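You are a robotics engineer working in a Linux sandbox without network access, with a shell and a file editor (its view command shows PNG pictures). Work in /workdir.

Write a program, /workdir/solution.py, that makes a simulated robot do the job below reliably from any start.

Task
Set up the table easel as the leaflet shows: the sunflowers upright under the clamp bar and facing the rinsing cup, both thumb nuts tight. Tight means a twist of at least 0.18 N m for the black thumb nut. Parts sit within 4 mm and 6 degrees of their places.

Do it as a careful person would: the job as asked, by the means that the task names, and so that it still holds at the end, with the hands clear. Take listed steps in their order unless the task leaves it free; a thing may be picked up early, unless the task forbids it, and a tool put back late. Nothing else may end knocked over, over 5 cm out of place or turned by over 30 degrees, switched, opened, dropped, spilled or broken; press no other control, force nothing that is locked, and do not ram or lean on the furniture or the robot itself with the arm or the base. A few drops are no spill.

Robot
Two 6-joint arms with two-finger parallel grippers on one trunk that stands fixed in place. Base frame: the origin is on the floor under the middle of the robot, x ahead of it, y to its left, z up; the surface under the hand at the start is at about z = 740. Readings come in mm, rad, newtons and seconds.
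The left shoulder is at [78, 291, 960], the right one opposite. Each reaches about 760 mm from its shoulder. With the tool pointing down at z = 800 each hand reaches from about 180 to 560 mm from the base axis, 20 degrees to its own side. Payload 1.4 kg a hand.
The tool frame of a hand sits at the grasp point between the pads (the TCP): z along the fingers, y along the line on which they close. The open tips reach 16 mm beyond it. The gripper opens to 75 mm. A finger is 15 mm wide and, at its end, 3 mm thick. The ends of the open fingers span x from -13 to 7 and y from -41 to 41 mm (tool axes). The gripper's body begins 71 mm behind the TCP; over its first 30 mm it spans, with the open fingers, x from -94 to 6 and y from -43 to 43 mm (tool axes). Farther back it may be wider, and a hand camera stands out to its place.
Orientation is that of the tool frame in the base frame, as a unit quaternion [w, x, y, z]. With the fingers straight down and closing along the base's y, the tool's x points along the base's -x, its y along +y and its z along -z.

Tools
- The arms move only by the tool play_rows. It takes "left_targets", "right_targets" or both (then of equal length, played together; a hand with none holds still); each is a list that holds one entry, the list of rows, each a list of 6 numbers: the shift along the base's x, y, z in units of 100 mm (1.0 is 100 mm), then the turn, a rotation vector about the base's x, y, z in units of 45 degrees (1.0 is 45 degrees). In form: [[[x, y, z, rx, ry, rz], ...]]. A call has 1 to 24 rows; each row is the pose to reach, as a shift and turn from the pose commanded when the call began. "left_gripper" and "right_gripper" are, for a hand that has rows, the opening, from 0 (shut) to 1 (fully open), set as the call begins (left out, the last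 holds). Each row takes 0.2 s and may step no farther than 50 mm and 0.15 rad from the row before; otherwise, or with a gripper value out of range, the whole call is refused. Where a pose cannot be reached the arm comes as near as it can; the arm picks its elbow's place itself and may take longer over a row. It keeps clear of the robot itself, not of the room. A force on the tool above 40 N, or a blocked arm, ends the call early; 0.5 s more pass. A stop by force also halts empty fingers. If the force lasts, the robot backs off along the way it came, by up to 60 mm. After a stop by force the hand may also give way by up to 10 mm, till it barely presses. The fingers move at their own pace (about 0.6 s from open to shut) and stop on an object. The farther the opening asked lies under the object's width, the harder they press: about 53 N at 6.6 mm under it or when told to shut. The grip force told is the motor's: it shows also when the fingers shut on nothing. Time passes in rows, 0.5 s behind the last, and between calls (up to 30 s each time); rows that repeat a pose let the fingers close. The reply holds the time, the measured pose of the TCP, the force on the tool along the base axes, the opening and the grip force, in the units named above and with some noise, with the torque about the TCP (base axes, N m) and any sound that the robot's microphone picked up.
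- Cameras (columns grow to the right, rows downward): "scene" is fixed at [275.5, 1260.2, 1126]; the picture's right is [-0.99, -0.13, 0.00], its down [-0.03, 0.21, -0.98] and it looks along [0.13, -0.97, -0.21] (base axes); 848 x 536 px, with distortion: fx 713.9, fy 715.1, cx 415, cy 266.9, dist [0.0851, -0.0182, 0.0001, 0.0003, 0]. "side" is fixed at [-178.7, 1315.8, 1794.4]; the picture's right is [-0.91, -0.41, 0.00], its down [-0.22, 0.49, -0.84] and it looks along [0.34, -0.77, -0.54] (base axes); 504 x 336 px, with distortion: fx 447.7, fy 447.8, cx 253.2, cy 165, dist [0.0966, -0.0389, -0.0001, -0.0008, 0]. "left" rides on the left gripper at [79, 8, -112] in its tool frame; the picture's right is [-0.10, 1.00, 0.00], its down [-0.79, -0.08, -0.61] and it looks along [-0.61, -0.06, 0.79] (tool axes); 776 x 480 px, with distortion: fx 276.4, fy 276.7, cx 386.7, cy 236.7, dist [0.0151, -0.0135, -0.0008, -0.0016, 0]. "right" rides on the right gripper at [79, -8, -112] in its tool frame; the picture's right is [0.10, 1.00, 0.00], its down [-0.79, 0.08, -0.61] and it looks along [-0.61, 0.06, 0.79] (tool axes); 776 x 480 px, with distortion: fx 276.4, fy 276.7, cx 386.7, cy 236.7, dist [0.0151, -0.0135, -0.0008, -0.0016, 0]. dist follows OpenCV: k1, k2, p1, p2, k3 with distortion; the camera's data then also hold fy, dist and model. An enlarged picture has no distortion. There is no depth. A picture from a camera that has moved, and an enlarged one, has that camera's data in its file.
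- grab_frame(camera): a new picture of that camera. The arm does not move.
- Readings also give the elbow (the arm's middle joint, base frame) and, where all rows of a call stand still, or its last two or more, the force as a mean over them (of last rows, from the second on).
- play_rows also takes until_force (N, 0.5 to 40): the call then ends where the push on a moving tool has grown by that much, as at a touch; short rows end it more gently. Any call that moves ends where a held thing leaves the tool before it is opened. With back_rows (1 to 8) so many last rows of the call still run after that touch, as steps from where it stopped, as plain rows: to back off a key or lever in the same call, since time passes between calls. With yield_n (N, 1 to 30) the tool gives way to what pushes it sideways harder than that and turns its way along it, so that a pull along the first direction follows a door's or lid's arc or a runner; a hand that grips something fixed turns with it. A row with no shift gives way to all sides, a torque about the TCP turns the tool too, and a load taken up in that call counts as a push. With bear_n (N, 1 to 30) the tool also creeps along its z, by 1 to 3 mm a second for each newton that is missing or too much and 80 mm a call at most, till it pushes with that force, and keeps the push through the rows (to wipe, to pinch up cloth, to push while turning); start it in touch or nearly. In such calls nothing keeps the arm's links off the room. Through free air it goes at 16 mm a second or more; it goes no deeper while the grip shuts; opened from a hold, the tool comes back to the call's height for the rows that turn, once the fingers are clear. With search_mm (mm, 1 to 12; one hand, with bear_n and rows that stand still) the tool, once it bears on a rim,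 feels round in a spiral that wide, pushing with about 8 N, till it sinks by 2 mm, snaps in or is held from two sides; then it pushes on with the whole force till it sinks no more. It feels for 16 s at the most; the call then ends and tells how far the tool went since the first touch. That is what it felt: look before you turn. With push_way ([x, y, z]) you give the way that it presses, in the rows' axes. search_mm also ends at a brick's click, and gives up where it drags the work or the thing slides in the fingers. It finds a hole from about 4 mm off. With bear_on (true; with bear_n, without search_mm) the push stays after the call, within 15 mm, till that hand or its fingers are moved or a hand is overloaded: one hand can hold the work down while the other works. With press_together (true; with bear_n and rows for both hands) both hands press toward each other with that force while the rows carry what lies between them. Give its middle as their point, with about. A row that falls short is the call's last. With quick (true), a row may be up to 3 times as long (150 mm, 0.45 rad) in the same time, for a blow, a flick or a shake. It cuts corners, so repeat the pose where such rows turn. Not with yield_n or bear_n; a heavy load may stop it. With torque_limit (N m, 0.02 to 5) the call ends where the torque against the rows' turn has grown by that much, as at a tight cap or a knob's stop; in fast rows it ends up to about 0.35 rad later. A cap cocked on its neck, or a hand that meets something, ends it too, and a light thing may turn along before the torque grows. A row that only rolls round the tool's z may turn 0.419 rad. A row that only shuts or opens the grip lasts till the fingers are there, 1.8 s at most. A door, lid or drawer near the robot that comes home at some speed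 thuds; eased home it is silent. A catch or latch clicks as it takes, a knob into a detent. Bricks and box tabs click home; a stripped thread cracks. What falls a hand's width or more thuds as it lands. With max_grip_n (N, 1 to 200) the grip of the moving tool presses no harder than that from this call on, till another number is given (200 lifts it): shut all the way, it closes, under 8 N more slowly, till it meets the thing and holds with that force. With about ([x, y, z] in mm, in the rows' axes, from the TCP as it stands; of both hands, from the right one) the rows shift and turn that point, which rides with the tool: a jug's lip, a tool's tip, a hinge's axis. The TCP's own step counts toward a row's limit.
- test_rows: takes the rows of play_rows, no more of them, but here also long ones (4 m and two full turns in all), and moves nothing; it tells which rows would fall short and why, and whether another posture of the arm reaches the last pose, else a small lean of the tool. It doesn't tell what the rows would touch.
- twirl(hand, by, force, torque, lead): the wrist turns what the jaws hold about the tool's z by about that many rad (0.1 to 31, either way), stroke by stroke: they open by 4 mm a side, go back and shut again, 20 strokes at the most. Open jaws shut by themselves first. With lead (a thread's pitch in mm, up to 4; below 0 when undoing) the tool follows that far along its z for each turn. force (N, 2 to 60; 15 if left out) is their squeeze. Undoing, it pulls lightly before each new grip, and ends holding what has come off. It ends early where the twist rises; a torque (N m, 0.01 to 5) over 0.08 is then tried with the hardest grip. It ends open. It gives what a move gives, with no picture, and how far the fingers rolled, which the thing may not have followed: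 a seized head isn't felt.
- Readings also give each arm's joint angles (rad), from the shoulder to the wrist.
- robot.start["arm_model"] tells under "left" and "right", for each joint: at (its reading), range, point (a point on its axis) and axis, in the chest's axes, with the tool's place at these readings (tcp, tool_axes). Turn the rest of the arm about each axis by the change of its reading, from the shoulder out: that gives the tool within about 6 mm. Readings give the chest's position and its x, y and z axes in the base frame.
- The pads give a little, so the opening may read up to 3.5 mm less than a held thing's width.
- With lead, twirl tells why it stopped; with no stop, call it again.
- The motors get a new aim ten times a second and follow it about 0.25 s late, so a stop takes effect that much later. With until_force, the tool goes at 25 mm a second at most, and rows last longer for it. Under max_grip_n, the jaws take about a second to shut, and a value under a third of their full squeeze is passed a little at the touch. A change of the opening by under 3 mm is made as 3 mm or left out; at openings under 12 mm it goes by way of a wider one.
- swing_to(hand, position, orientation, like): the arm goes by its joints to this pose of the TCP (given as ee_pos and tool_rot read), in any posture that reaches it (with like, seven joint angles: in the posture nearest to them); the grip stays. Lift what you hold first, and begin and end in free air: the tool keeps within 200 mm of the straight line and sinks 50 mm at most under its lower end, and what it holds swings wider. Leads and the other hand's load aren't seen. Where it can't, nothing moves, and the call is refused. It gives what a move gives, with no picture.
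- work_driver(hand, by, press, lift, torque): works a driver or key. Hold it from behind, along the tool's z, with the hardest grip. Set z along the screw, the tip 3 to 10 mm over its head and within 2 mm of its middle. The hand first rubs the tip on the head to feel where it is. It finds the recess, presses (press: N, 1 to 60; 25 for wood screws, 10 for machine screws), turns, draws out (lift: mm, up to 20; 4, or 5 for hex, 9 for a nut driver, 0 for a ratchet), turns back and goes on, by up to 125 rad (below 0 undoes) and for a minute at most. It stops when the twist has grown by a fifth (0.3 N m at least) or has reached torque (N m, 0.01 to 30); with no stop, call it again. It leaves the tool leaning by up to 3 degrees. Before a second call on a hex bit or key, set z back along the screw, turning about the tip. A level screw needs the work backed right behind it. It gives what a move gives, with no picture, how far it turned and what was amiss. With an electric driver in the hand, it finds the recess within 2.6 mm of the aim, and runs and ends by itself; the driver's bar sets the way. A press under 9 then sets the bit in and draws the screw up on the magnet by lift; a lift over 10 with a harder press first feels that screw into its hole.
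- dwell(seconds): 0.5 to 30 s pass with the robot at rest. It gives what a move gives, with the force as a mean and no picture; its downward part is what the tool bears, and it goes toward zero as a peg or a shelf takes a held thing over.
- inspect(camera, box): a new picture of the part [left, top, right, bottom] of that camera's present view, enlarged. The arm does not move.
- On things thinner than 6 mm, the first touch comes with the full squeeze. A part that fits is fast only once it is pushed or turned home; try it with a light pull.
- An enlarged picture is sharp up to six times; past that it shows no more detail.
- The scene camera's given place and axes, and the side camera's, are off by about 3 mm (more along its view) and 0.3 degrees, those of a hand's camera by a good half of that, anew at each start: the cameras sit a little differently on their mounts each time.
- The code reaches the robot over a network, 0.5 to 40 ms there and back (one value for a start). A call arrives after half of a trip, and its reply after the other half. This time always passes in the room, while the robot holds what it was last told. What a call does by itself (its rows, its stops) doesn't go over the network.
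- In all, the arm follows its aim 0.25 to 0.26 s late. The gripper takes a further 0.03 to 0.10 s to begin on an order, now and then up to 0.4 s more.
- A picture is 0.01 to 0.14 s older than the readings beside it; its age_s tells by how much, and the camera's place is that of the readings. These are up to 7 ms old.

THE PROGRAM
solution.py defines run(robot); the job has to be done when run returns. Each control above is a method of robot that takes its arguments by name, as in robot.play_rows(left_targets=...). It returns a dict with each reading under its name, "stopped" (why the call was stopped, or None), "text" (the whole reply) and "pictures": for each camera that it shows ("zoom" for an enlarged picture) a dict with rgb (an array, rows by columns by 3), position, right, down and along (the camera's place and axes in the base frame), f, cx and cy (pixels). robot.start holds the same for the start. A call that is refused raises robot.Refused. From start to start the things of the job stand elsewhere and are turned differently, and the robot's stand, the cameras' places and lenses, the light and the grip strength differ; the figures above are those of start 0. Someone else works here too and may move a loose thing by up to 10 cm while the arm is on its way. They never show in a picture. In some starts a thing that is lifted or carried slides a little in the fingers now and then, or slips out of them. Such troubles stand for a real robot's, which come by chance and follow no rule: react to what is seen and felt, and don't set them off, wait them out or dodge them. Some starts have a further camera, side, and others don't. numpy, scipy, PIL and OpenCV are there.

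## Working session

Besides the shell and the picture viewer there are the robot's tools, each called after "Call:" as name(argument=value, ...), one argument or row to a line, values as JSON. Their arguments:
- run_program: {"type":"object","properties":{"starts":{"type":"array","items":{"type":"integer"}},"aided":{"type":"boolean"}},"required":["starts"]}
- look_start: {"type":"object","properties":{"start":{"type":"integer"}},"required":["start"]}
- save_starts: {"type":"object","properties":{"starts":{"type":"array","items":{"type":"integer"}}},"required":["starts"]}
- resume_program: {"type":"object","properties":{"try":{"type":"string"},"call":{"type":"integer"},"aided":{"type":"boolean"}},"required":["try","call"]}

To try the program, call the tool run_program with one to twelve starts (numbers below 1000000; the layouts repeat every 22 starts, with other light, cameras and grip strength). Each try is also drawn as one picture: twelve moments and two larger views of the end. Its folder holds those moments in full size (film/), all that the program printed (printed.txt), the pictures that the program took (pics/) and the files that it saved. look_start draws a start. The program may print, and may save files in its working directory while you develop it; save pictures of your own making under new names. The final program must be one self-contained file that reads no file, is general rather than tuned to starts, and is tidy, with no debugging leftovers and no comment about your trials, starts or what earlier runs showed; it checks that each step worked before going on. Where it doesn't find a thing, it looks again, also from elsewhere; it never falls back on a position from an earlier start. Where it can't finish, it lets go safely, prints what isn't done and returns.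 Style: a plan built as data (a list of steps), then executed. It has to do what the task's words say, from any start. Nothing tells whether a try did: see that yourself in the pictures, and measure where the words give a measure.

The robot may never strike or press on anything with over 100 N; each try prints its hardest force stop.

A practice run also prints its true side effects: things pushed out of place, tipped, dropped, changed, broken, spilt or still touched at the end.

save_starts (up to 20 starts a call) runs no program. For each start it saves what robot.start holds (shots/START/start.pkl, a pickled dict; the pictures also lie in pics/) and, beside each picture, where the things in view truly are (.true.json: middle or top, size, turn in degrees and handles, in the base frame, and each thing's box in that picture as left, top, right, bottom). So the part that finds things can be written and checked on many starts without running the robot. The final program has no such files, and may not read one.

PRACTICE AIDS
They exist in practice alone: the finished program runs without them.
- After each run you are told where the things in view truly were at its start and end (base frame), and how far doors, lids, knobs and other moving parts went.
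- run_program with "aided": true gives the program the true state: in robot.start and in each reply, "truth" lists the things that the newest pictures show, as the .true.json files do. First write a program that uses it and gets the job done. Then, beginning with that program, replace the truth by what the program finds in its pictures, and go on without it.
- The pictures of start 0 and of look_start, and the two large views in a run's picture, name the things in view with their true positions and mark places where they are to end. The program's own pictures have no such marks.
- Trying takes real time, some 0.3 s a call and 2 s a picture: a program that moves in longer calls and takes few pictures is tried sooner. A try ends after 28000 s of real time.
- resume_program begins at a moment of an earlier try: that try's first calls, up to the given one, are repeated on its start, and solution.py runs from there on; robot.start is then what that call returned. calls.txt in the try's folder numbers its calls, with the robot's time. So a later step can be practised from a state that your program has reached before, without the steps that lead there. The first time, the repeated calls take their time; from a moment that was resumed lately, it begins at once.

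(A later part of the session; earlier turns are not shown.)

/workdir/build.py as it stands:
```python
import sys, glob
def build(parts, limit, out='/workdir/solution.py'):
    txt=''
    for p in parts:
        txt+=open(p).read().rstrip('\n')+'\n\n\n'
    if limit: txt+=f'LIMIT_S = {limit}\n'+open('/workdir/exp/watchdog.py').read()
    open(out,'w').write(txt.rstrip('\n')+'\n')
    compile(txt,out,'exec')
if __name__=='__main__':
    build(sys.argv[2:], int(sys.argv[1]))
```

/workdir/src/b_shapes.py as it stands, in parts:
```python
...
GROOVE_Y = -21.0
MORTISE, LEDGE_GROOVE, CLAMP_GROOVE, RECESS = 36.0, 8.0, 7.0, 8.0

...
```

Call:
run_program(
  starts=[0,1,2,3,5,6,7,11,16],
)

```text
start 0: the program ran to its end; ended at 440 s after 357 calls; force stops 0; side effects: te foot is still touched; picture: runs/019_start0/film.png
truly, at the start (base frame, mm): easel foot middle [542.0, -96.0, 760.0], turned -98.0 degrees; easel upright middle [417.0, 58.0, 747.0], turned -92.0 degrees; easel upright middle [513.0, 146.0, 747.0], turned -99.0 degrees; easel ledge middle [311.0, -426.0, 753.0], turned 90.0 degrees; sunflower canvas middle [433.0, -385.0, 811.0], turned -106.0 degrees; dark clamp bar middle [351.0, -131.0, 749.0], turned -60.0 degrees; easel head bar middle [441.0, 364.0, 747.0], turned 48.0 degrees; rinsing cup middle [423.0, 242.0, 765.0], turned -160.0 degrees; black thumb nut middle [305.0, 150.0, 747.0], turned -152.0 degrees; black thumb nut middle [296.0, 233.0, 747.0], turned 144.0 degrees; canvas block middle [433.0, -385.0, 749.0], turned -106.0 degrees
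truly, at the end (base frame, mm): easel foot middle [334.0, -4.0, 822.0], turned -63.0 degrees; easel upright middle [403.0, 96.0, 772.0], turned -64.0 degrees; easel upright middle [517.0, 162.0, 747.0], turned -104.0 degrees; easel ledge middle [311.0, -426.0, 753.0], turned 90.0 degrees; sunflower canvas middle [433.0, -385.0, 811.0], turned -106.0 degrees; dark clamp bar middle [284.0, -149.0, 749.0], turned -59.0 degrees; easel head bar middle [441.0, 364.0, 747.0], turned 48.0 degrees; rinsing cup middle [423.0, 242.0, 765.0], turned -160.0 degrees; black thumb nut middle [305.0, 150.0, 747.0], turned -152.0 degrees; black thumb nut middle [296.0, 233.0, 747.0], turned 144.0 degrees; leaflet middle [790.0, -84.0, 873.0], turned -100.0 degrees; canvas block middle [433.0, -385.0, 749.0], turned -106.0 degrees
GAVE UP: put the first upright into the foot | 9 setbacks ['put the first upright into the foot: the post does not go all the way down', 'put the first upright into the foot: the foot is not where it was expected']

start 1: the program ran to its end; ended at 100 s after 106 calls; force stops 0; side effects: none; picture: runs/019_start1/film.png
truly, at the start (base frame, mm): easel foot middle [450.0, -96.0, 760.0], turned 176.0 degrees; easel upright middle [411.0, 91.0, 747.0], turned -73.0 degrees; easel upright middle [411.0, 197.0, 747.0], turned -87.0 degrees; easel ledge middle [688.0, -363.0, 753.0], turned -62.0 degrees; sunflower canvas middle [538.0, -328.0, 811.0], turned -93.0 degrees; dark clamp bar middle [421.0, -351.0, 749.0], turned -119.0 degrees; easel head bar middle [527.0, 380.0, 747.0], turned -60.0 degrees; rinsing cup middle [598.0, 200.0, 765.0], turned 103.0 degrees; black thumb nut middle [317.0, 276.0, 747.0], turned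 73.0 degrees; black thumb nut middle [639.0, -1.0, 747.0], turned -106.0 degrees; canvas block middle [538.0, -328.0, 749.0], turned -93.0 degrees
truly, at the end (base frame, mm): easel foot middle [450.0, -95.0, 760.0], turned 176.0 degrees; easel upright middle [508.0, -124.0, 874.0], turned 176.0 degrees; easel upright middle [388.0, -116.0, 874.0], turned 176.0 degrees; easel ledge middle [688.0, -363.0, 753.0], turned -62.0 degrees; sunflower canvas middle [538.0, -328.0, 811.0], turned -93.0 degrees; dark clamp bar middle [421.0, -351.0, 749.0], turned -119.0 degrees; easel head bar middle [527.0, 380.0, 747.0], turned -60.0 degrees; rinsing cup middle [598.0, 200.0, 765.0], turned 103.0 degrees; black thumb nut middle [317.0, 276.0, 747.0], turned 73.0 degrees; black thumb nut middle [639.0, -1.0, 747.0], turned -106.0 degrees; canvas block middle [538.0, -328.0, 749.0], turned -93.0 degrees; leaflet middle [813.0, -21.0, 873.0], turned -91.0 degrees
GAVE UP: slide the ledge down the uprights | 6 setbacks ['de the ledge down the uprights: found no way to take the ledge to its place', 'de the ledge down the uprights: found no way to take the ledge to its place']

start 2: the program ran to its end; ended at 285 s after 299 calls; force stops 0; side effects: none; picture: runs/019_start2/film.png
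truly, at the start (base frame, mm): easel foot middle [522.0, 47.0, 760.0], turned 175.0 degrees; easel upright middle [490.0, 182.0, 747.0], turned -94.0 degrees; easel upright middle [490.0, 280.0, 747.0], turned -92.0 degrees; easel ledge middle [354.0, -253.0, 753.0], turned -95.0 degrees; sunflower canvas middle [609.0, -300.0, 811.0], turned -123.0 degrees; dark clamp bar middle [467.0, -321.0, 749.0], turned 86.0 degrees; easel head bar middle [497.0, 490.0, 747.0], turned 162.0 degrees; rinsing cup middle [364.0, 381.0, 765.0], turned 77.0 degrees; black thumb nut middle [708.0, 233.0, 747.0], turned 80.0 degrees; black thumb nut middle [321.0, 201.0, 747.0], turned 146.0 degrees
truly, at the end (base frame, mm): easel foot middle [386.0, 22.0, 760.0], turned -88.0 degrees; easel upright middle [412.0, -38.0, 874.0], turned -88.0 degrees; easel upright middle [407.0, 83.0, 874.0], turned -88.0 degrees; easel ledge middle [399.0, 22.0, 819.0], turned -88.0 degrees; sunflower canvas middle [387.0, 22.0, 882.0], turned -88.0 degrees; dark clamp bar middle [467.0, -321.0, 749.0], turned 86.0 degrees; easel head bar middle [497.0, 490.0, 747.0], turned 162.0 degrees; rinsing cup middle [364.0, 381.0, 765.0], turned 77.0 degrees; black thumb nut middle [708.0, 233.0, 747.0], turned 80.0 degrees; black thumb nut middle [321.0, 201.0, 747.0], turned 146.0 degrees
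GAVE UP: stand the canvas in the ledge | 7 setbacks ['put the first upright into the foot: the post is not where it was expected', 'd the canvas in the ledge: the canvas sits 6 mm and 1 degrees off its place']

start 3: the program ran to its end; ended at 313 s after 330 calls; force stops 0; side effects: none; picture: runs/019_start3/film.png
truly, at the start (base frame, mm): easel foot middle [549.0, -142.0, 760.0], turned -48.0 degrees; easel upright middle [543.0, 31.0, 747.0], turned -90.0 degrees; easel upright middle [499.0, 85.0, 747.0], turned -90.0 degrees; easel ledge middle [480.0, -529.0, 753.0], turned -94.0 degrees; sunflower canvas middle [611.0, -476.0, 811.0], turned -116.0 degrees; dark clamp bar middle [416.0, -352.0, 749.0], turned -168.0 degrees; easel head bar middle [561.0, 183.0, 747.0], turned -178.0 degrees; rinsing cup middle [527.0, 308.0, 765.0], turned 27.0 degrees; black thumb nut middle [375.0, -91.0, 747.0], turned -25.0 degrees; black thumb nut middle [345.0, 158.0, 747.0], turned -137.0 degrees; black rim ring middle [420.0, 700.0, 748.0], turned -90.0 degrees
truly, at the end (base frame, mm): easel foot middle [447.0, -191.0, 760.0], turned -148.0 degrees; easel upright middle [408.0, -242.0, 874.0], turned -148.0 degrees; easel upright middle [510.0, -179.0, 874.0], turned -148.0 degrees; easel ledge middle [454.0, -202.0, 819.0], turned -148.0 degrees; sunflower canvas middle [446.0, -192.0, 882.0], turned -148.0 degrees; dark clamp bar middle [416.0, -352.0, 749.0], turned -168.0 degrees; easel head bar middle [561.0, 183.0, 747.0], turned -178.0 degrees; rinsing cup middle [527.0, 308.0, 765.0], turned 27.0 degrees; black thumb nut middle [375.0, -91.0, 747.0], turned -25.0 degrees; black thumb nut middle [345.0, 158.0, 747.0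], turned -137.0 degrees; canvas block middle [602.0, -471.0, 749.0], turned -116.0 degrees; leaflet middle [849.0, -210.0, 873.0], turned -81.0 degrees
GAVE UP: stand the canvas in the ledge | 6 setbacks ['d the canvas in the ledge: the canvas sits 3 mm and 0 degrees off its place', 'd the canvas in the ledge: the canvas sits 6 mm and 0 degrees off its place']

start 5: the program ran to its end; ended at 312 s after 297 calls; force stops 0; side effects: none; picture: runs/019_start5/film.png
truly, at the start (base frame, mm): easel foot middle [441.0, -90.0, 760.0], turned 174.0 degrees; easel upright middle [433.0, 66.0, 747.0], turned -102.0 degrees; easel upright middle [511.0, 156.0, 747.0], turned -83.0 degrees; easel ledge middle [312.0, -341.0, 753.0], turned 86.0 degrees; sunflower canvas middle [583.0, -333.0, 811.0], turned -113.0 degrees; dark clamp bar middle [433.0, -291.0, 749.0], turned 118.0 degrees; easel head bar middle [416.0, 250.0, 747.0], turned 19.0 degrees; rinsing cup middle [566.0, 329.0, 765.0], turned 174.0 degrees; black thumb nut middle [317.0, 393.0, 747.0], turned 122.0 degrees; black thumb nut middle [283.0, 308.0, 747.0], turned 92.0 degrees
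truly, at the end (base frame, mm): easel foot middle [441.0, -88.0, 760.0], turned 180.0 degrees; easel upright middle [501.0, -112.0, 874.0], turned 180.0 degrees; easel upright middle [381.0, -111.0, 874.0], turned 180.0 degrees; easel ledge middle [440.0, -101.0, 819.0], turned 180.0 degrees; sunflower canvas middle [440.0, -90.0, 882.0], turned 180.0 degrees; dark clamp bar middle [433.0, -291.0, 749.0], turned 118.0 degrees; easel head bar middle [416.0, 250.0, 747.0], turned 19.0 degrees; rinsing cup middle [566.0, 329.0, 765.0], turned 174.0 degrees; black thumb nut middle [317.0, 393.0, 747.0], turned 122.0 degrees; black thumb nut middle [283.0, 308.0, 747.0], turned 92.0 degrees; canvas block middle [579.0, -332.0, 749.0], turned -113.0 degrees; leaflet middle [807.0, -168.0, 873.0], turned -89.0 degrees
GAVE UP: stand the canvas in the ledge | 7 setbacks ['stand the foot within reach: the foot has moved', 'd the canvas in the ledge: the canvas sits 6 mm and 0 degrees off its place']

start 6: the program ran to its end; ended at 118 s after 130 calls; force stops 0; side effects: none; picture: runs/019_start6/film.png
truly, at the start (base frame, mm): easel foot middle [407.0, -172.0, 760.0], turned -22.0 degrees; easel upright middle [473.0, 11.0, 747.0], turned -92.0 degrees; easel upright middle [448.0, 62.0, 747.0], turned -91.0 degrees; easel ledge middle [308.0, -459.0, 753.0], turned 86.0 degrees; sunflower canvas middle [537.0, -454.0, 811.0], turned -78.0 degrees; dark clamp bar middle [402.0, -418.0, 749.0], turned -104.0 degrees; easel head bar middle [421.0, 210.0, 747.0], turned -66.0 degrees; rinsing cup middle [550.0, 174.0, 765.0], turned -88.0 degrees; black thumb nut middle [503.0, 344.0, 747.0], turned 130.0 degrees; black thumb nut middle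 [293.0, 180.0, 747.0], turned 170.0 degrees; black rim ring middle [370.0, 700.0, 748.0], turned -90.0 degrees; canvas block middle [537.0, -454.0, 749.0], turned -78.0 degrees; leaflet middle [746.0, -133.0, 873.0], turned -82.0 degrees
truly, at the end (base frame, mm): easel foot middle [465.0, -173.0, 760.0], turned -1.0 degrees; easel upright middle [525.0, -149.0, 874.0], turned 179.0 degrees; easel upright middle [406.0, -147.0, 874.0], turned 179.0 degrees; easel ledge middle [308.0, -459.0, 753.0], turned 86.0 degrees; sunflower canvas middle [537.0, -454.0, 811.0], turned -78.0 degrees; dark clamp bar middle [402.0, -418.0, 749.0], turned -104.0 degrees; easel head bar middle [421.0, 210.0, 747.0], turned -66.0 degrees; rinsing cup middle [550.0, 174.0, 765.0], turned -88.0 degrees; black thumb nut middle [503.0, 344.0, 747.0], turned 130.0 degrees; black thumb nut middle [293.0, 180.0, 747.0], turned 170.0 degrees; leaflet middle [746.0, -133.0, 873.0], turned -82.0 degrees; canvas block middle [537.0, -454.0, 749.0], turned -78.0 degrees
GAVE UP: put the second upright into the foot | 6 setbacks ['econd upright into the foot: the post sits 3 mm and 2 degrees off its place', 'econd upright into the foot: the post sits 3 mm and 2 degrees off its place']

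start 7: the program ran to its end; ended at 338 s after 360 calls; force stops 0; side effects: none; picture: runs/019_start7/film.png
truly, at the start (base frame, mm): easel foot middle [534.0, -44.0, 760.0], turned -110.0 degrees; easel upright middle [508.0, 127.0, 747.0], turned -86.0 degrees; easel upright middle [449.0, 192.0, 747.0], turned -89.0 degrees; easel ledge middle [325.0, -395.0, 753.0], turned 80.0 degrees; sunflower canvas middle [607.0, -353.0, 811.0], turned -57.0 degrees; dark clamp bar middle [447.0, -470.0, 749.0], turned -77.0 degrees; easel head bar middle [368.0, 252.0, 747.0], turned 174.0 degrees; rinsing cup middle [598.0, 353.0, 765.0], turned -53.0 degrees; black thumb nut middle [415.0, 409.0, 747.0], turned 63.0 degrees; black thumb nut middle [389.0, 331.0, 747.0], turned 50.0 degrees; canvas block middle [607.0, -353.0, 749.0], turned -57.0 degrees; black rim ring middle [370.0, 800.0, 748.0], turned -90.0 degrees
truly, at the end (base frame, mm): easel foot middle [384.0, -22.0, 760.0], turned 92.0 degrees; easel upright middle [358.0, 37.0, 874.0], turned -88.0 degrees; easel upright middle [362.0, -83.0, 874.0], turned -88.0 degrees; easel ledge middle [370.0, -22.0, 819.0], turned 92.0 degrees; sunflower canvas middle [382.0, -23.0, 882.0], turned 92.0 degrees; dark clamp bar middle [373.0, -23.0, 949.0], turned 92.0 degrees; easel head bar middle [368.0, 252.0, 747.0], turned 174.0 degrees; rinsing cup middle [598.0, 353.0, 765.0], turned -53.0 degrees; black thumb nut middle [415.0, 409.0, 747.0], turned 63.0 degrees; black thumb nut middle [389.0, 331.0, 747.0], turned 50.0 degrees
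GAVE UP: slide the clamp bar onto the canvas | 8 setbacks ['d the canvas in the ledge: the canvas sits 6 mm and 0 degrees off its place', 'd the canvas in the ledge: the canvas sits 6 mm and 0 degrees off its place']

start 11: the program ran to its end; ended at 332 s after 339 calls; force stops 0; side effects: none; picture: runs/019_start11/film.png
truly, at the start (base frame, mm): easel foot middle [610.0, -94.0, 760.0], turned 105.0 degrees; easel upright middle [567.0, 90.0, 747.0], turned -89.0 degrees; easel upright middle [549.0, 135.0, 747.0], turned -90.0 degrees; easel ledge middle [427.0, -317.0, 753.0], turned -95.0 degrees; sunflower canvas middle [684.0, -417.0, 811.0], turned -120.0 degrees; dark clamp bar middle [528.0, -394.0, 749.0], turned -82.0 degrees; easel head bar middle [551.0, 406.0, 747.0], turned -148.0 degrees; rinsing cup middle [540.0, 293.0, 765.0], turned 170.0 degrees; black thumb nut middle [467.0, 222.0, 747.0], turned 117.0 degrees; black thumb nut middle [410.0, 229.0, 747.0], turned 81.0 degrees
truly, at the end (base frame, mm): easel foot middle [492.0, -83.0, 760.0], turned 150.0 degrees; easel upright middle [429.0, -74.0, 874.0], turned 150.0 degrees; easel upright middle [533.0, -134.0, 874.0], turned 150.0 degrees; easel ledge middle [486.0, -95.0, 819.0], turned 150.0 degrees; sunflower canvas middle [491.0, -84.0, 883.0], turned 150.0 degrees; dark clamp bar middle [528.0, -394.0, 749.0], turned -82.0 degrees; easel head bar middle [551.0, 406.0, 747.0], turned -148.0 degrees; rinsing cup middle [540.0, 293.0, 765.0], turned 170.0 degrees; black thumb nut middle [443.0, 311.0, 747.0], turned 113.0 degrees; black thumb nut middle [410.0, 229.0, 747.0], turned 81.0 degrees; leaflet middle [878.0, 22.0, 873.0], turned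 -88.0 degrees; canvas block middle [670.0, -410.0, 749.0], turned -120.0 degrees
GAVE UP: stand the canvas in the ledge | 6 setbacks ['d the canvas in the ledge: the canvas sits 6 mm and 1 degrees off its place', 'd the canvas in the ledge: the canvas sits 6 mm and 0 degrees off its place']

start 16: the program ran to its end; ended at 239 s after 257 calls; force stops 0; side effects: none; picture: runs/019_start16/film.png
truly, at the start (base frame, mm): easel foot middle [472.0, -86.0, 760.0], turned -99.0 degrees; easel upright middle [341.0, 77.0, 747.0], turned -88.0 degrees; easel upright middle [454.0, 139.0, 747.0], turned -86.0 degrees; easel ledge middle [277.0, -188.0, 753.0], turned -88.0 degrees; sunflower canvas middle [485.0, -357.0, 811.0], turned -101.0 degrees; dark clamp bar middle [322.0, -450.0, 749.0], turned -68.0 degrees; easel head bar middle [294.0, 279.0, 747.0], turned 115.0 degrees; rinsing cup middle [416.0, 326.0, 765.0], turned -120.0 degrees; black thumb nut middle [657.0, 289.0, 747.0], turned 120.0 degrees; black thumb nut middle [572.0, 196.0, 747.0], turned 70.0 degrees; canvas block middle [485.0, -357.0, 749.0], turned -101.0 degrees
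truly, at the end (base frame, mm): easel foot middle [401.0, 38.0, 760.0], turned -75.0 degrees; easel upright middle [408.0, 102.0, 874.0], turned -75.0 degrees; easel upright middle [439.0, -14.0, 874.0], turned -75.0 degrees; easel ledge middle [414.0, 41.0, 819.0], turned -75.0 degrees; sunflower canvas middle [403.0, 36.0, 882.0], turned -75.0 degrees; dark clamp bar middle [322.0, -450.0, 749.0], turned -68.0 degrees; easel head bar middle [294.0, 279.0, 747.0], turned 115.0 degrees; rinsing cup middle [416.0, 326.0, 765.0], turned -120.0 degrees; black thumb nut middle [657.0, 289.0, 747.0], turned 120.0 degrees; black thumb nut middle [572.0, 196.0, 747.0], turned 70.0 degrees; leaflet middle [688.0, -201.0, 873.0], turned -89.0 degrees
GAVE UP: stand the canvas in the ledge | 6 setbacks ['d the canvas in the ledge: the canvas sits 6 mm and 1 degrees off its place', 'd the canvas in the ledge: the canvas sits 6 mm and 0 degrees off its place']
```

```bash
cd /workdir; awk 'NR%8==1{printf "%s %s %s %s | ", $1,$2,$7,$8}' mon.txt; echo; sed -i 's/MORTISE, LEDGE_GROOVE, CLAMP_GROOVE, RECESS = 36.0, 8.0, 7.0, 8.0/MORTISE, LEDGE_GROOVE, CLAMP_GROOVE, RECESS = 36.0, 14.8, 7.0, 8.0/' src/b_shapes.py; sed -n '/first upright/,$p' runs/019_start0/log.txt | sed 's/ M \[.*//' | cut -c1-150 | head -95
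```

```text
20:55:48 0.71 334 0 | 20:59:48 3.20 1808 27 | 21:03:48 0.36 1928 27 | 21:07:48 0.60 1819 24 | 21:11:48 0.14 1588 21 | 21:15:49 0.14 1469 21 | 21:19:49 0.25 1432 18 | 21:23:49 0.23 1242 15 | 21:27:49 0.15 539 3 | 21:31:49 0.26 511 3 | 21:35:49 0.21 515 3 | 21:39:50 0.02 307 0 | 21:43:50 0.00 283 0 | 21:47:50 0.00 279 0 | 
===== [40 45s 292r] put the first upright into the foot
[40 45s 292r] grasp post1 <left pad [  0.  -5. 105.] z [ 0.   1.  -0.2] tilt 0 s -0.6>
     see 42 left foot:1.00 post1:1.00 post2:0.82 clamp:0.92 head:0.93 cup:0.41 nut2:0.78
     see 43 scene foot:0.95 post1:0.99 post2:0.97 ledge:0.95 block:0.98 clamp:0.96 head:0.99 leaflet:0.89 cup:0.42 nut1:0.93 nut2:0.96
     see 45 left foot:1.00 post1:1.00 post2:0.94 clamp:0.94 nut2:0.84
     settle 3.03 
     grip 0 -> 17.1 52.8N t 53.5
   shut 17.1 52.8
     see 52 left foot:0.99 post1:1.00 post2:0.84 block:0.87 clamp:0.91 head:0.88 cup:0.42 nut2:0.88
     see 53 scene foot:0.97 post1:0.96 post2:0.97 ledge:0.96 block:0.98 clamp:0.99 head:1.00 leaflet:0.87 cup:0.46 nut1:0.95 nut2:0.96
   inhand [0.98 0.11 3.19] [-0.12  0.49 -0.12] foot [ 551.13 -118.61] -148.7 h 34.1 d [ 194.79 -286.99] r [-82.92 -43.71  
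[53 55s 339r] bring left
[53 55s 339r] park right
[57 66s 387r] station right post1 arr(3, 6)
     see 59 scene foot:0.97 post1:0.66 leaflet:0.78
     see 60 right foot:0.94 post1:0.63 leaflet:1.00
     see 61 left post1:0.89 block:0.97 leaflet:0.95 canvas:1.00
     see 62 side foot:0.41 leaflet:1.00
   inhand [-6.19  0.18 -2.4 ] [ 0.27  0.39 -0.02] foot [ 551.22 -118.33] -148.6 h 72.1 d [ 2.53 -5.93] r [-0.74 -0.27 -1.49] 
## saved over_post1 at call 62
[62 69s 410r] align left post1 36.00 0.50
     see 64 scene foot:0.93 post1:0.65 leaflet:0.89
     see 65 right foot:0.88 post1:0.62 leaflet:0.88
     see 66 left post1:0.85 block:0.83 leaflet:0.97 canvas:0.98
     see 67 side foot:0.96 leaflet:0.00
   inhand [-7.18  0.19 -3.15] [0.4  0.46 0.05] foot [ 550.66 -118.11] -148.8 h 45.9 d [0.77 0.05] r [ 0.23 -0.03 -0.43] F 
     settle 0.90 h 39.7 d [-0.66  0.6 ] r [0.19 0.08 0.08] F [ 5.9 -3.  -3.1]
[71 75s 441r] sink left post1 39.00 10.00
     bear 2 -0N h 38.6 d [-0.59  0.17] r [0.27 0.23 0.02] F [-3.6  1.9  1.1]
[72 76s 445r] sink left post1 31.00 2.50
     bear 2 -0N h 37.4 d [-0.49  1.1 ] r [ 0.11  0.13 -0.02] F [-6.5  3.5  1.6]
     bear 2 -0N h 35.5 d [-0.23  0.63] r [0.12 0.03 0.02] F [0.6 0.  3. ]
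     bear 2 -0N h 33.4 d [-0.73  0.11] r [-0.02  0.26 -0.04] F [-0.9  0.5  1.1]
     bear 2 -0N h 31.0 d [-0.74  0.26] r [ 0.02  0.27 -0.03] F [-0.9 -0.3  1.5]
[76 79s 462r] sink left post1 0 10.00
     bear 2 -0N h 20.1 d [-0.31  0.46] r [-0.08 -0.08  0.02] F [-3.8  2.3  1.4]
     bear 2 -0N h 11.7 d [-0.66  0.34] r [-0.06  0.12 -0.02] F [-4.5  2.1  1.4]
     bear 2 -0N h 12.0 d [-1.56  3.64] r [ 1.02  0.35 -0.23] F [-6.6  3.3  4.7]
     bear 9 1N h 13.3 d [-1.25  3.99] r [ 1.16  0.38 -0.23] F [ 6.  -3.7 -1.6]
     bear 9 2N h 11.1 d [-1.    2.16] r [ 0.56  0.07 -0.11] F [-8.9  5.1  6.9]
     bear 2 -0N h 12.5 d [-2.14  4.92] r [1.13 0.28 0.04] F [-5.5  3.9  3.8]
     bear 9 1N h 13.4 d [-1.1   5.19] r [1.27 0.39 0.03] F [ 4.9 -2.5 -1.5]
     bear 9 2N h 12.1 d [-1.62  2.45] r [0.87 0.65 0.19] F [-3.   2.4  4. ]
     bear 2 -0N h 12.4 d [-2.8   5.26] r [ 1.28  0.55 -0.04] F [-5.3  3.2  3.1]
     bear 9 1N h 13.5 d [-2.44  4.83] r [ 1.32  0.57 -0.04] F [ 4.  -2.6 -1.6]
     bear 9 2N h 12.7 d [-2.29  1.66] r [0.64 0.22 0.46] F [-7.1  3.4  2.3]
     see 88 scene foot:0.97 post1:0.67 post2:1.00 leaflet:0.66 cup:0.60
     see 89 right foot:0.99 post1:0.71
     see 90 left foot:1.00 post1:0.78 leaflet:1.00 canvas:1.00
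     see 91 side foot:0.98 post2:0.34 leaflet:0.00
   inhand [-9.39  0.19 -4.09] [0.54 1.58 0.12] foot [ 551.84 -116.23] -147.2 h 13.1 d [-0.27  0.18] r [-0.75  0.1  -1.14] 
     bear 9 3N h 15.7 d [-1.22  3.98] r [ 1.24  0.1  -0.46] F [ 5.3 -3.3  1.2]
     bear 9 4N h 13.9 d [-1.24  2.05] r [0.89 0.25 0.24] F [-7.4  3.9  7. ]
     bear 2 -0N h 12.9 d [-1.73  3.5 ] r [ 1.01  0.56 -0.11] F [-7.9  5.6  5.3]
     bear 9 1N h 14.2 d [-1.58  4.34] r [ 1.21  0.6  -0.12] F [ 4.5 -1.7 -1.3]
     bear 9 2N h 13.2 d [-1.23  2.23] r [0.65 0.35 0.04] F [-8.2  4.8  4.6]
     bear 2 -0N h 13.4 d [-1.86  4.21] r [ 1.12  0.61 -0.16] F [-8.2  4.1  3.2]
     bear 9 1N h 14.7 d [-1.37  2.75] r [1.32 0.6  0.27] F [ 5.7 -2.1 -2.8]
     bear 9 2N h 13.1 d [-1.33  1.53] r [0.57 0.3  0.31] F [-6.5  4.4  5.2]
     bear 2 -0N h 13.6 d [-2.46  4.74] r [1.02 0.61 0.05] F [-6.   2.8  3.4]
     bear 9 1N h 15.2 d [-1.96  3.89] r [1.09 0.63 0.07] F [ 4.8 -1.4 -4.2]
     bear 9 2N h 13.5 d [-1.28  1.13] r [0.77 0.46 0.3 ] F [-5.4  2.6  3.5]
     bear 2 -0N h 13.5 d [-2.34  4.94] r [1.23 0.65 0.05] F [-9.7  6.   5.2]
     bear 9 1N h 14.7 d [-1.57  3.9 ] r [0.77 0.29 0.09] F [ 5.6 -3.1 -0.8]
     bear 9 2N h 13.1 d [-1.58  1.61] r [0.94 0.42 0.35] F [-8.5  5.5  6.5]
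     bear 2 -0N h 13.8 d [-3.03  5.8 ] r [ 1.56  0.67 -0.07] F [-5.3  3.4  4.4]
     bear 9 1N h 15.6 d [-3.93  3.72] r [1.44 0.7  0.57] F [ 9.  -5.3 -4.2]
     bear 9 2N h 13.8 d [-4.22  2.28] r [0.59 0.59 0.53] F [-6.   4.3  3.5]
     bear 2 -0N h 13.9 d [-4.11  4.49] r [1.11 0.68 0.33] F [-7.2  4.3  2.4]
     bear 9 1N h 15.2 d [-3.93  4.05] r [0.99 0.58 0.35] F [ 6.3 -1.8 -1.5]
     bear 9 2N h 14.4 d [-3.61  1.65] r [0.61 0.48 0.57] F [-1.4  0.3  1.7]
     bear 2 -0N h 13.6 d [-3.67  3.72] r [1.05 0.63 0.5 ] F [-8.7  6.6  5.4]
     bear 9 1N h 14.8 d [-3.73  3.57] r [1.13 0.67 0.51] F [ 6.3 -2.5 -0.4]
     bear 9 2N h 13.5 d [-2.87  1.29] r [0.93 0.65 0.52] F [-5.2  2.4  3.8]
     bear 2 -0N h 14.0 d [-3.74  3.56] r [1.23 0.78 0.49] F [-5.2  4.7  3.5]
     bear 9 1N h 14.9 d [-2.91  2.4 ] r [0.9  0.44 0.55] F [ 4.9 -1.2 -1. ]
     bear 9 2N h 13.5 d [-2.83  1.27] r [0.65 0.5  0.51] F [-6.4  4.3  5.1]
     bear 2 -0N h 13.8 d [-2.82  4.47] r [1.35 0.51 0.33] F [-5.9  4.2  4.1]
     bear 9 1N h 14.5 d [-3.17  4.67] r [1.04 0.37 0.38] F [ 4.3 -1.3 -0.6]
     bear 9 2N h 13.4 d [-3.36  1.94] r [0.8  0.68 0.45] F [-7.   4.1  4.4]
     bear 2 -0N h 13.8 d [-3.08  2.96] r [1.06 0.68 0.42] F [-5.2  3.8  3.1]
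     bear 9 1N h 15.8 d [-4.32  5.13] r [1.2  0.72 0.44] F [ 2.2 -1.9 -0.2]
     bear 9 2N h 13.5 d [-3.51  1.75] r [0.64 0.63 0.52] F [-8.4  4.4  4. ]
     bear 2 -0N h 13.9 d [-2.83  4.68] r [1.55 0.52 0.53] F [-4.6  5.2  3.4]
     bear 9 1N h 14.7 d [-3.1   4.43] r [0.73 0.33 0.39] F [ 5.9 -4.  -2.1]
     bear 9 2N h 13.5 d [-2.33  0.29] r [0.54 0.43 0.48] F [-5.4  3.6  3.3]
     bear 2 -0N h 14.0 d [-2.8   3.44] r [1.   0.35 0.46] F [-6.2  3.9  3.8]
     bear 9 1N h 14.7 d [-3.11  3.69] r [1.2  0.45 0.5 ] F [ 5.1 -2.1 -2. ]
     bear 9 2N h 13.4 d [-3.23  1.28] r [0.98 0.57 0.68] F [-6.3  4.5  5. ]
     bear 2 -0N h 14.2 d [-4.18  4.37] r [1.25 0.93 0.47] F [-6.4  4.4  3. ]
     bear 9 1N h 14.7 d [-3.95  4.01] r [1.02 0.69 0.52] F [ 4.8 -2.2 -2.6]
     bear 9 2N h 13.7 d [-3.78  2.21] r [0.68 0.77 0.49] F [-5.2  3.2  4.6]
     bear 2 -0N h 13.7 d [-3.31  4.52] r [1.34 0.53 0.46] F [-5.2  2.6  3.5]
     bear 9 1N h 14.7 d [-2.89  3.99] r [1.21 0.46 0.47] F [ 4.2 -1.3 -0.2]
     bear 9 2N h 13.6 d [-2.88  1.61] r [0.79 0.42 0.67] F [-4.3  2.8  4.2]
```

View /workdir/runs/019_start0/film.png

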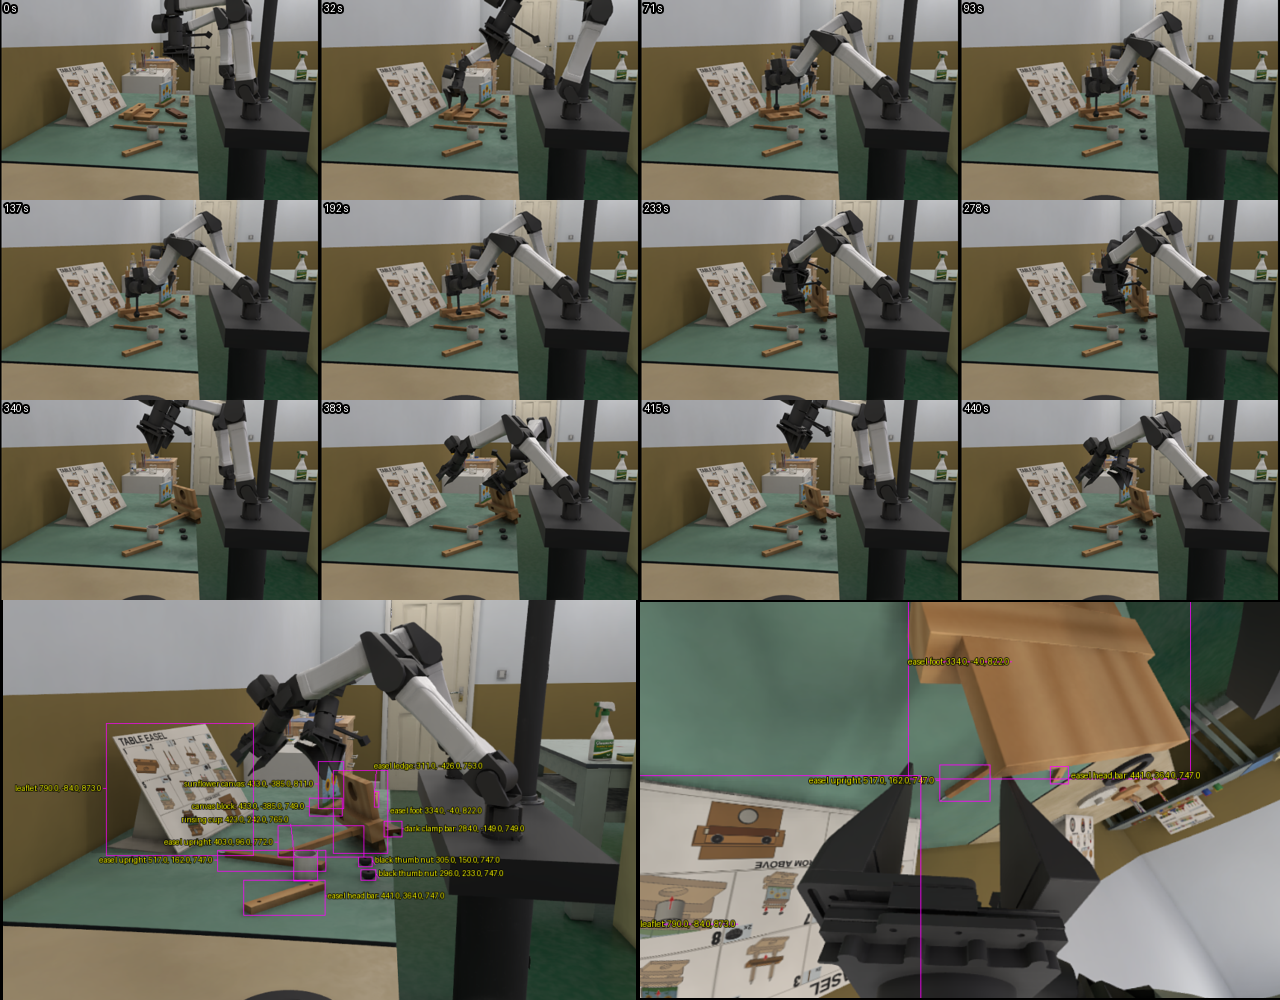

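```bash
cd /workdir; ls; wc -l src/*.py exp/*.py; cat b.sh
```

```text
a.txt
an1.py
an2.py
an3.py
an4.py
an5.py
b.sh
b.txt
ba.pkl
ba.py
build.py
exp
k0.py
lay.py
m_left.png
m_right.png
m_scene.png
mm.py
mock.py
mon.sh
mon.txt
mont.py
off.py
ortho.py
pics
runs
shots
solution.py
src
start0
t1.py
t10.py
t11.py
t12.py
t13.py
t14.py
t15.py
t2.py
t3.py
t4.py
t5.py
t6.py
t7.py
t8.py
t9.py
t_ekf.py
v.png
   154 src/a_geom.py
   205 src/b_shapes.py
   181 src/c_view.py
   252 src/d_world.py
   130 src/e_space.py
   143 src/f_rig.py
    77 src/g_grasps.py
   275 src/h_plan.py
   112 src/i_sight.py
   238 src/i_tfind.py
   348 src/j_hands.py
    72 src/k_nuts.py
   166 src/l_job.py
    24 exp/aid.py
    68 exp/calib1.py
    70 exp/dev.py
    32 exp/dims.py
    47 exp/log.py
    18 exp/watchdog.py
    37 exp/x1.py
    16 exp/x2.py
    30 exp/x3.py
    18 exp/x4.py
    38 exp/x5.py
    20 exp/x6.py
    41 exp/y1.py
    51 exp/y2.py
  2863 total
#!/bin/bash
cd /workdir; python3 build.py ${1:-6000} src/*.py exp/aid.py exp/dev.py exp/log.py exp/y2.py
```

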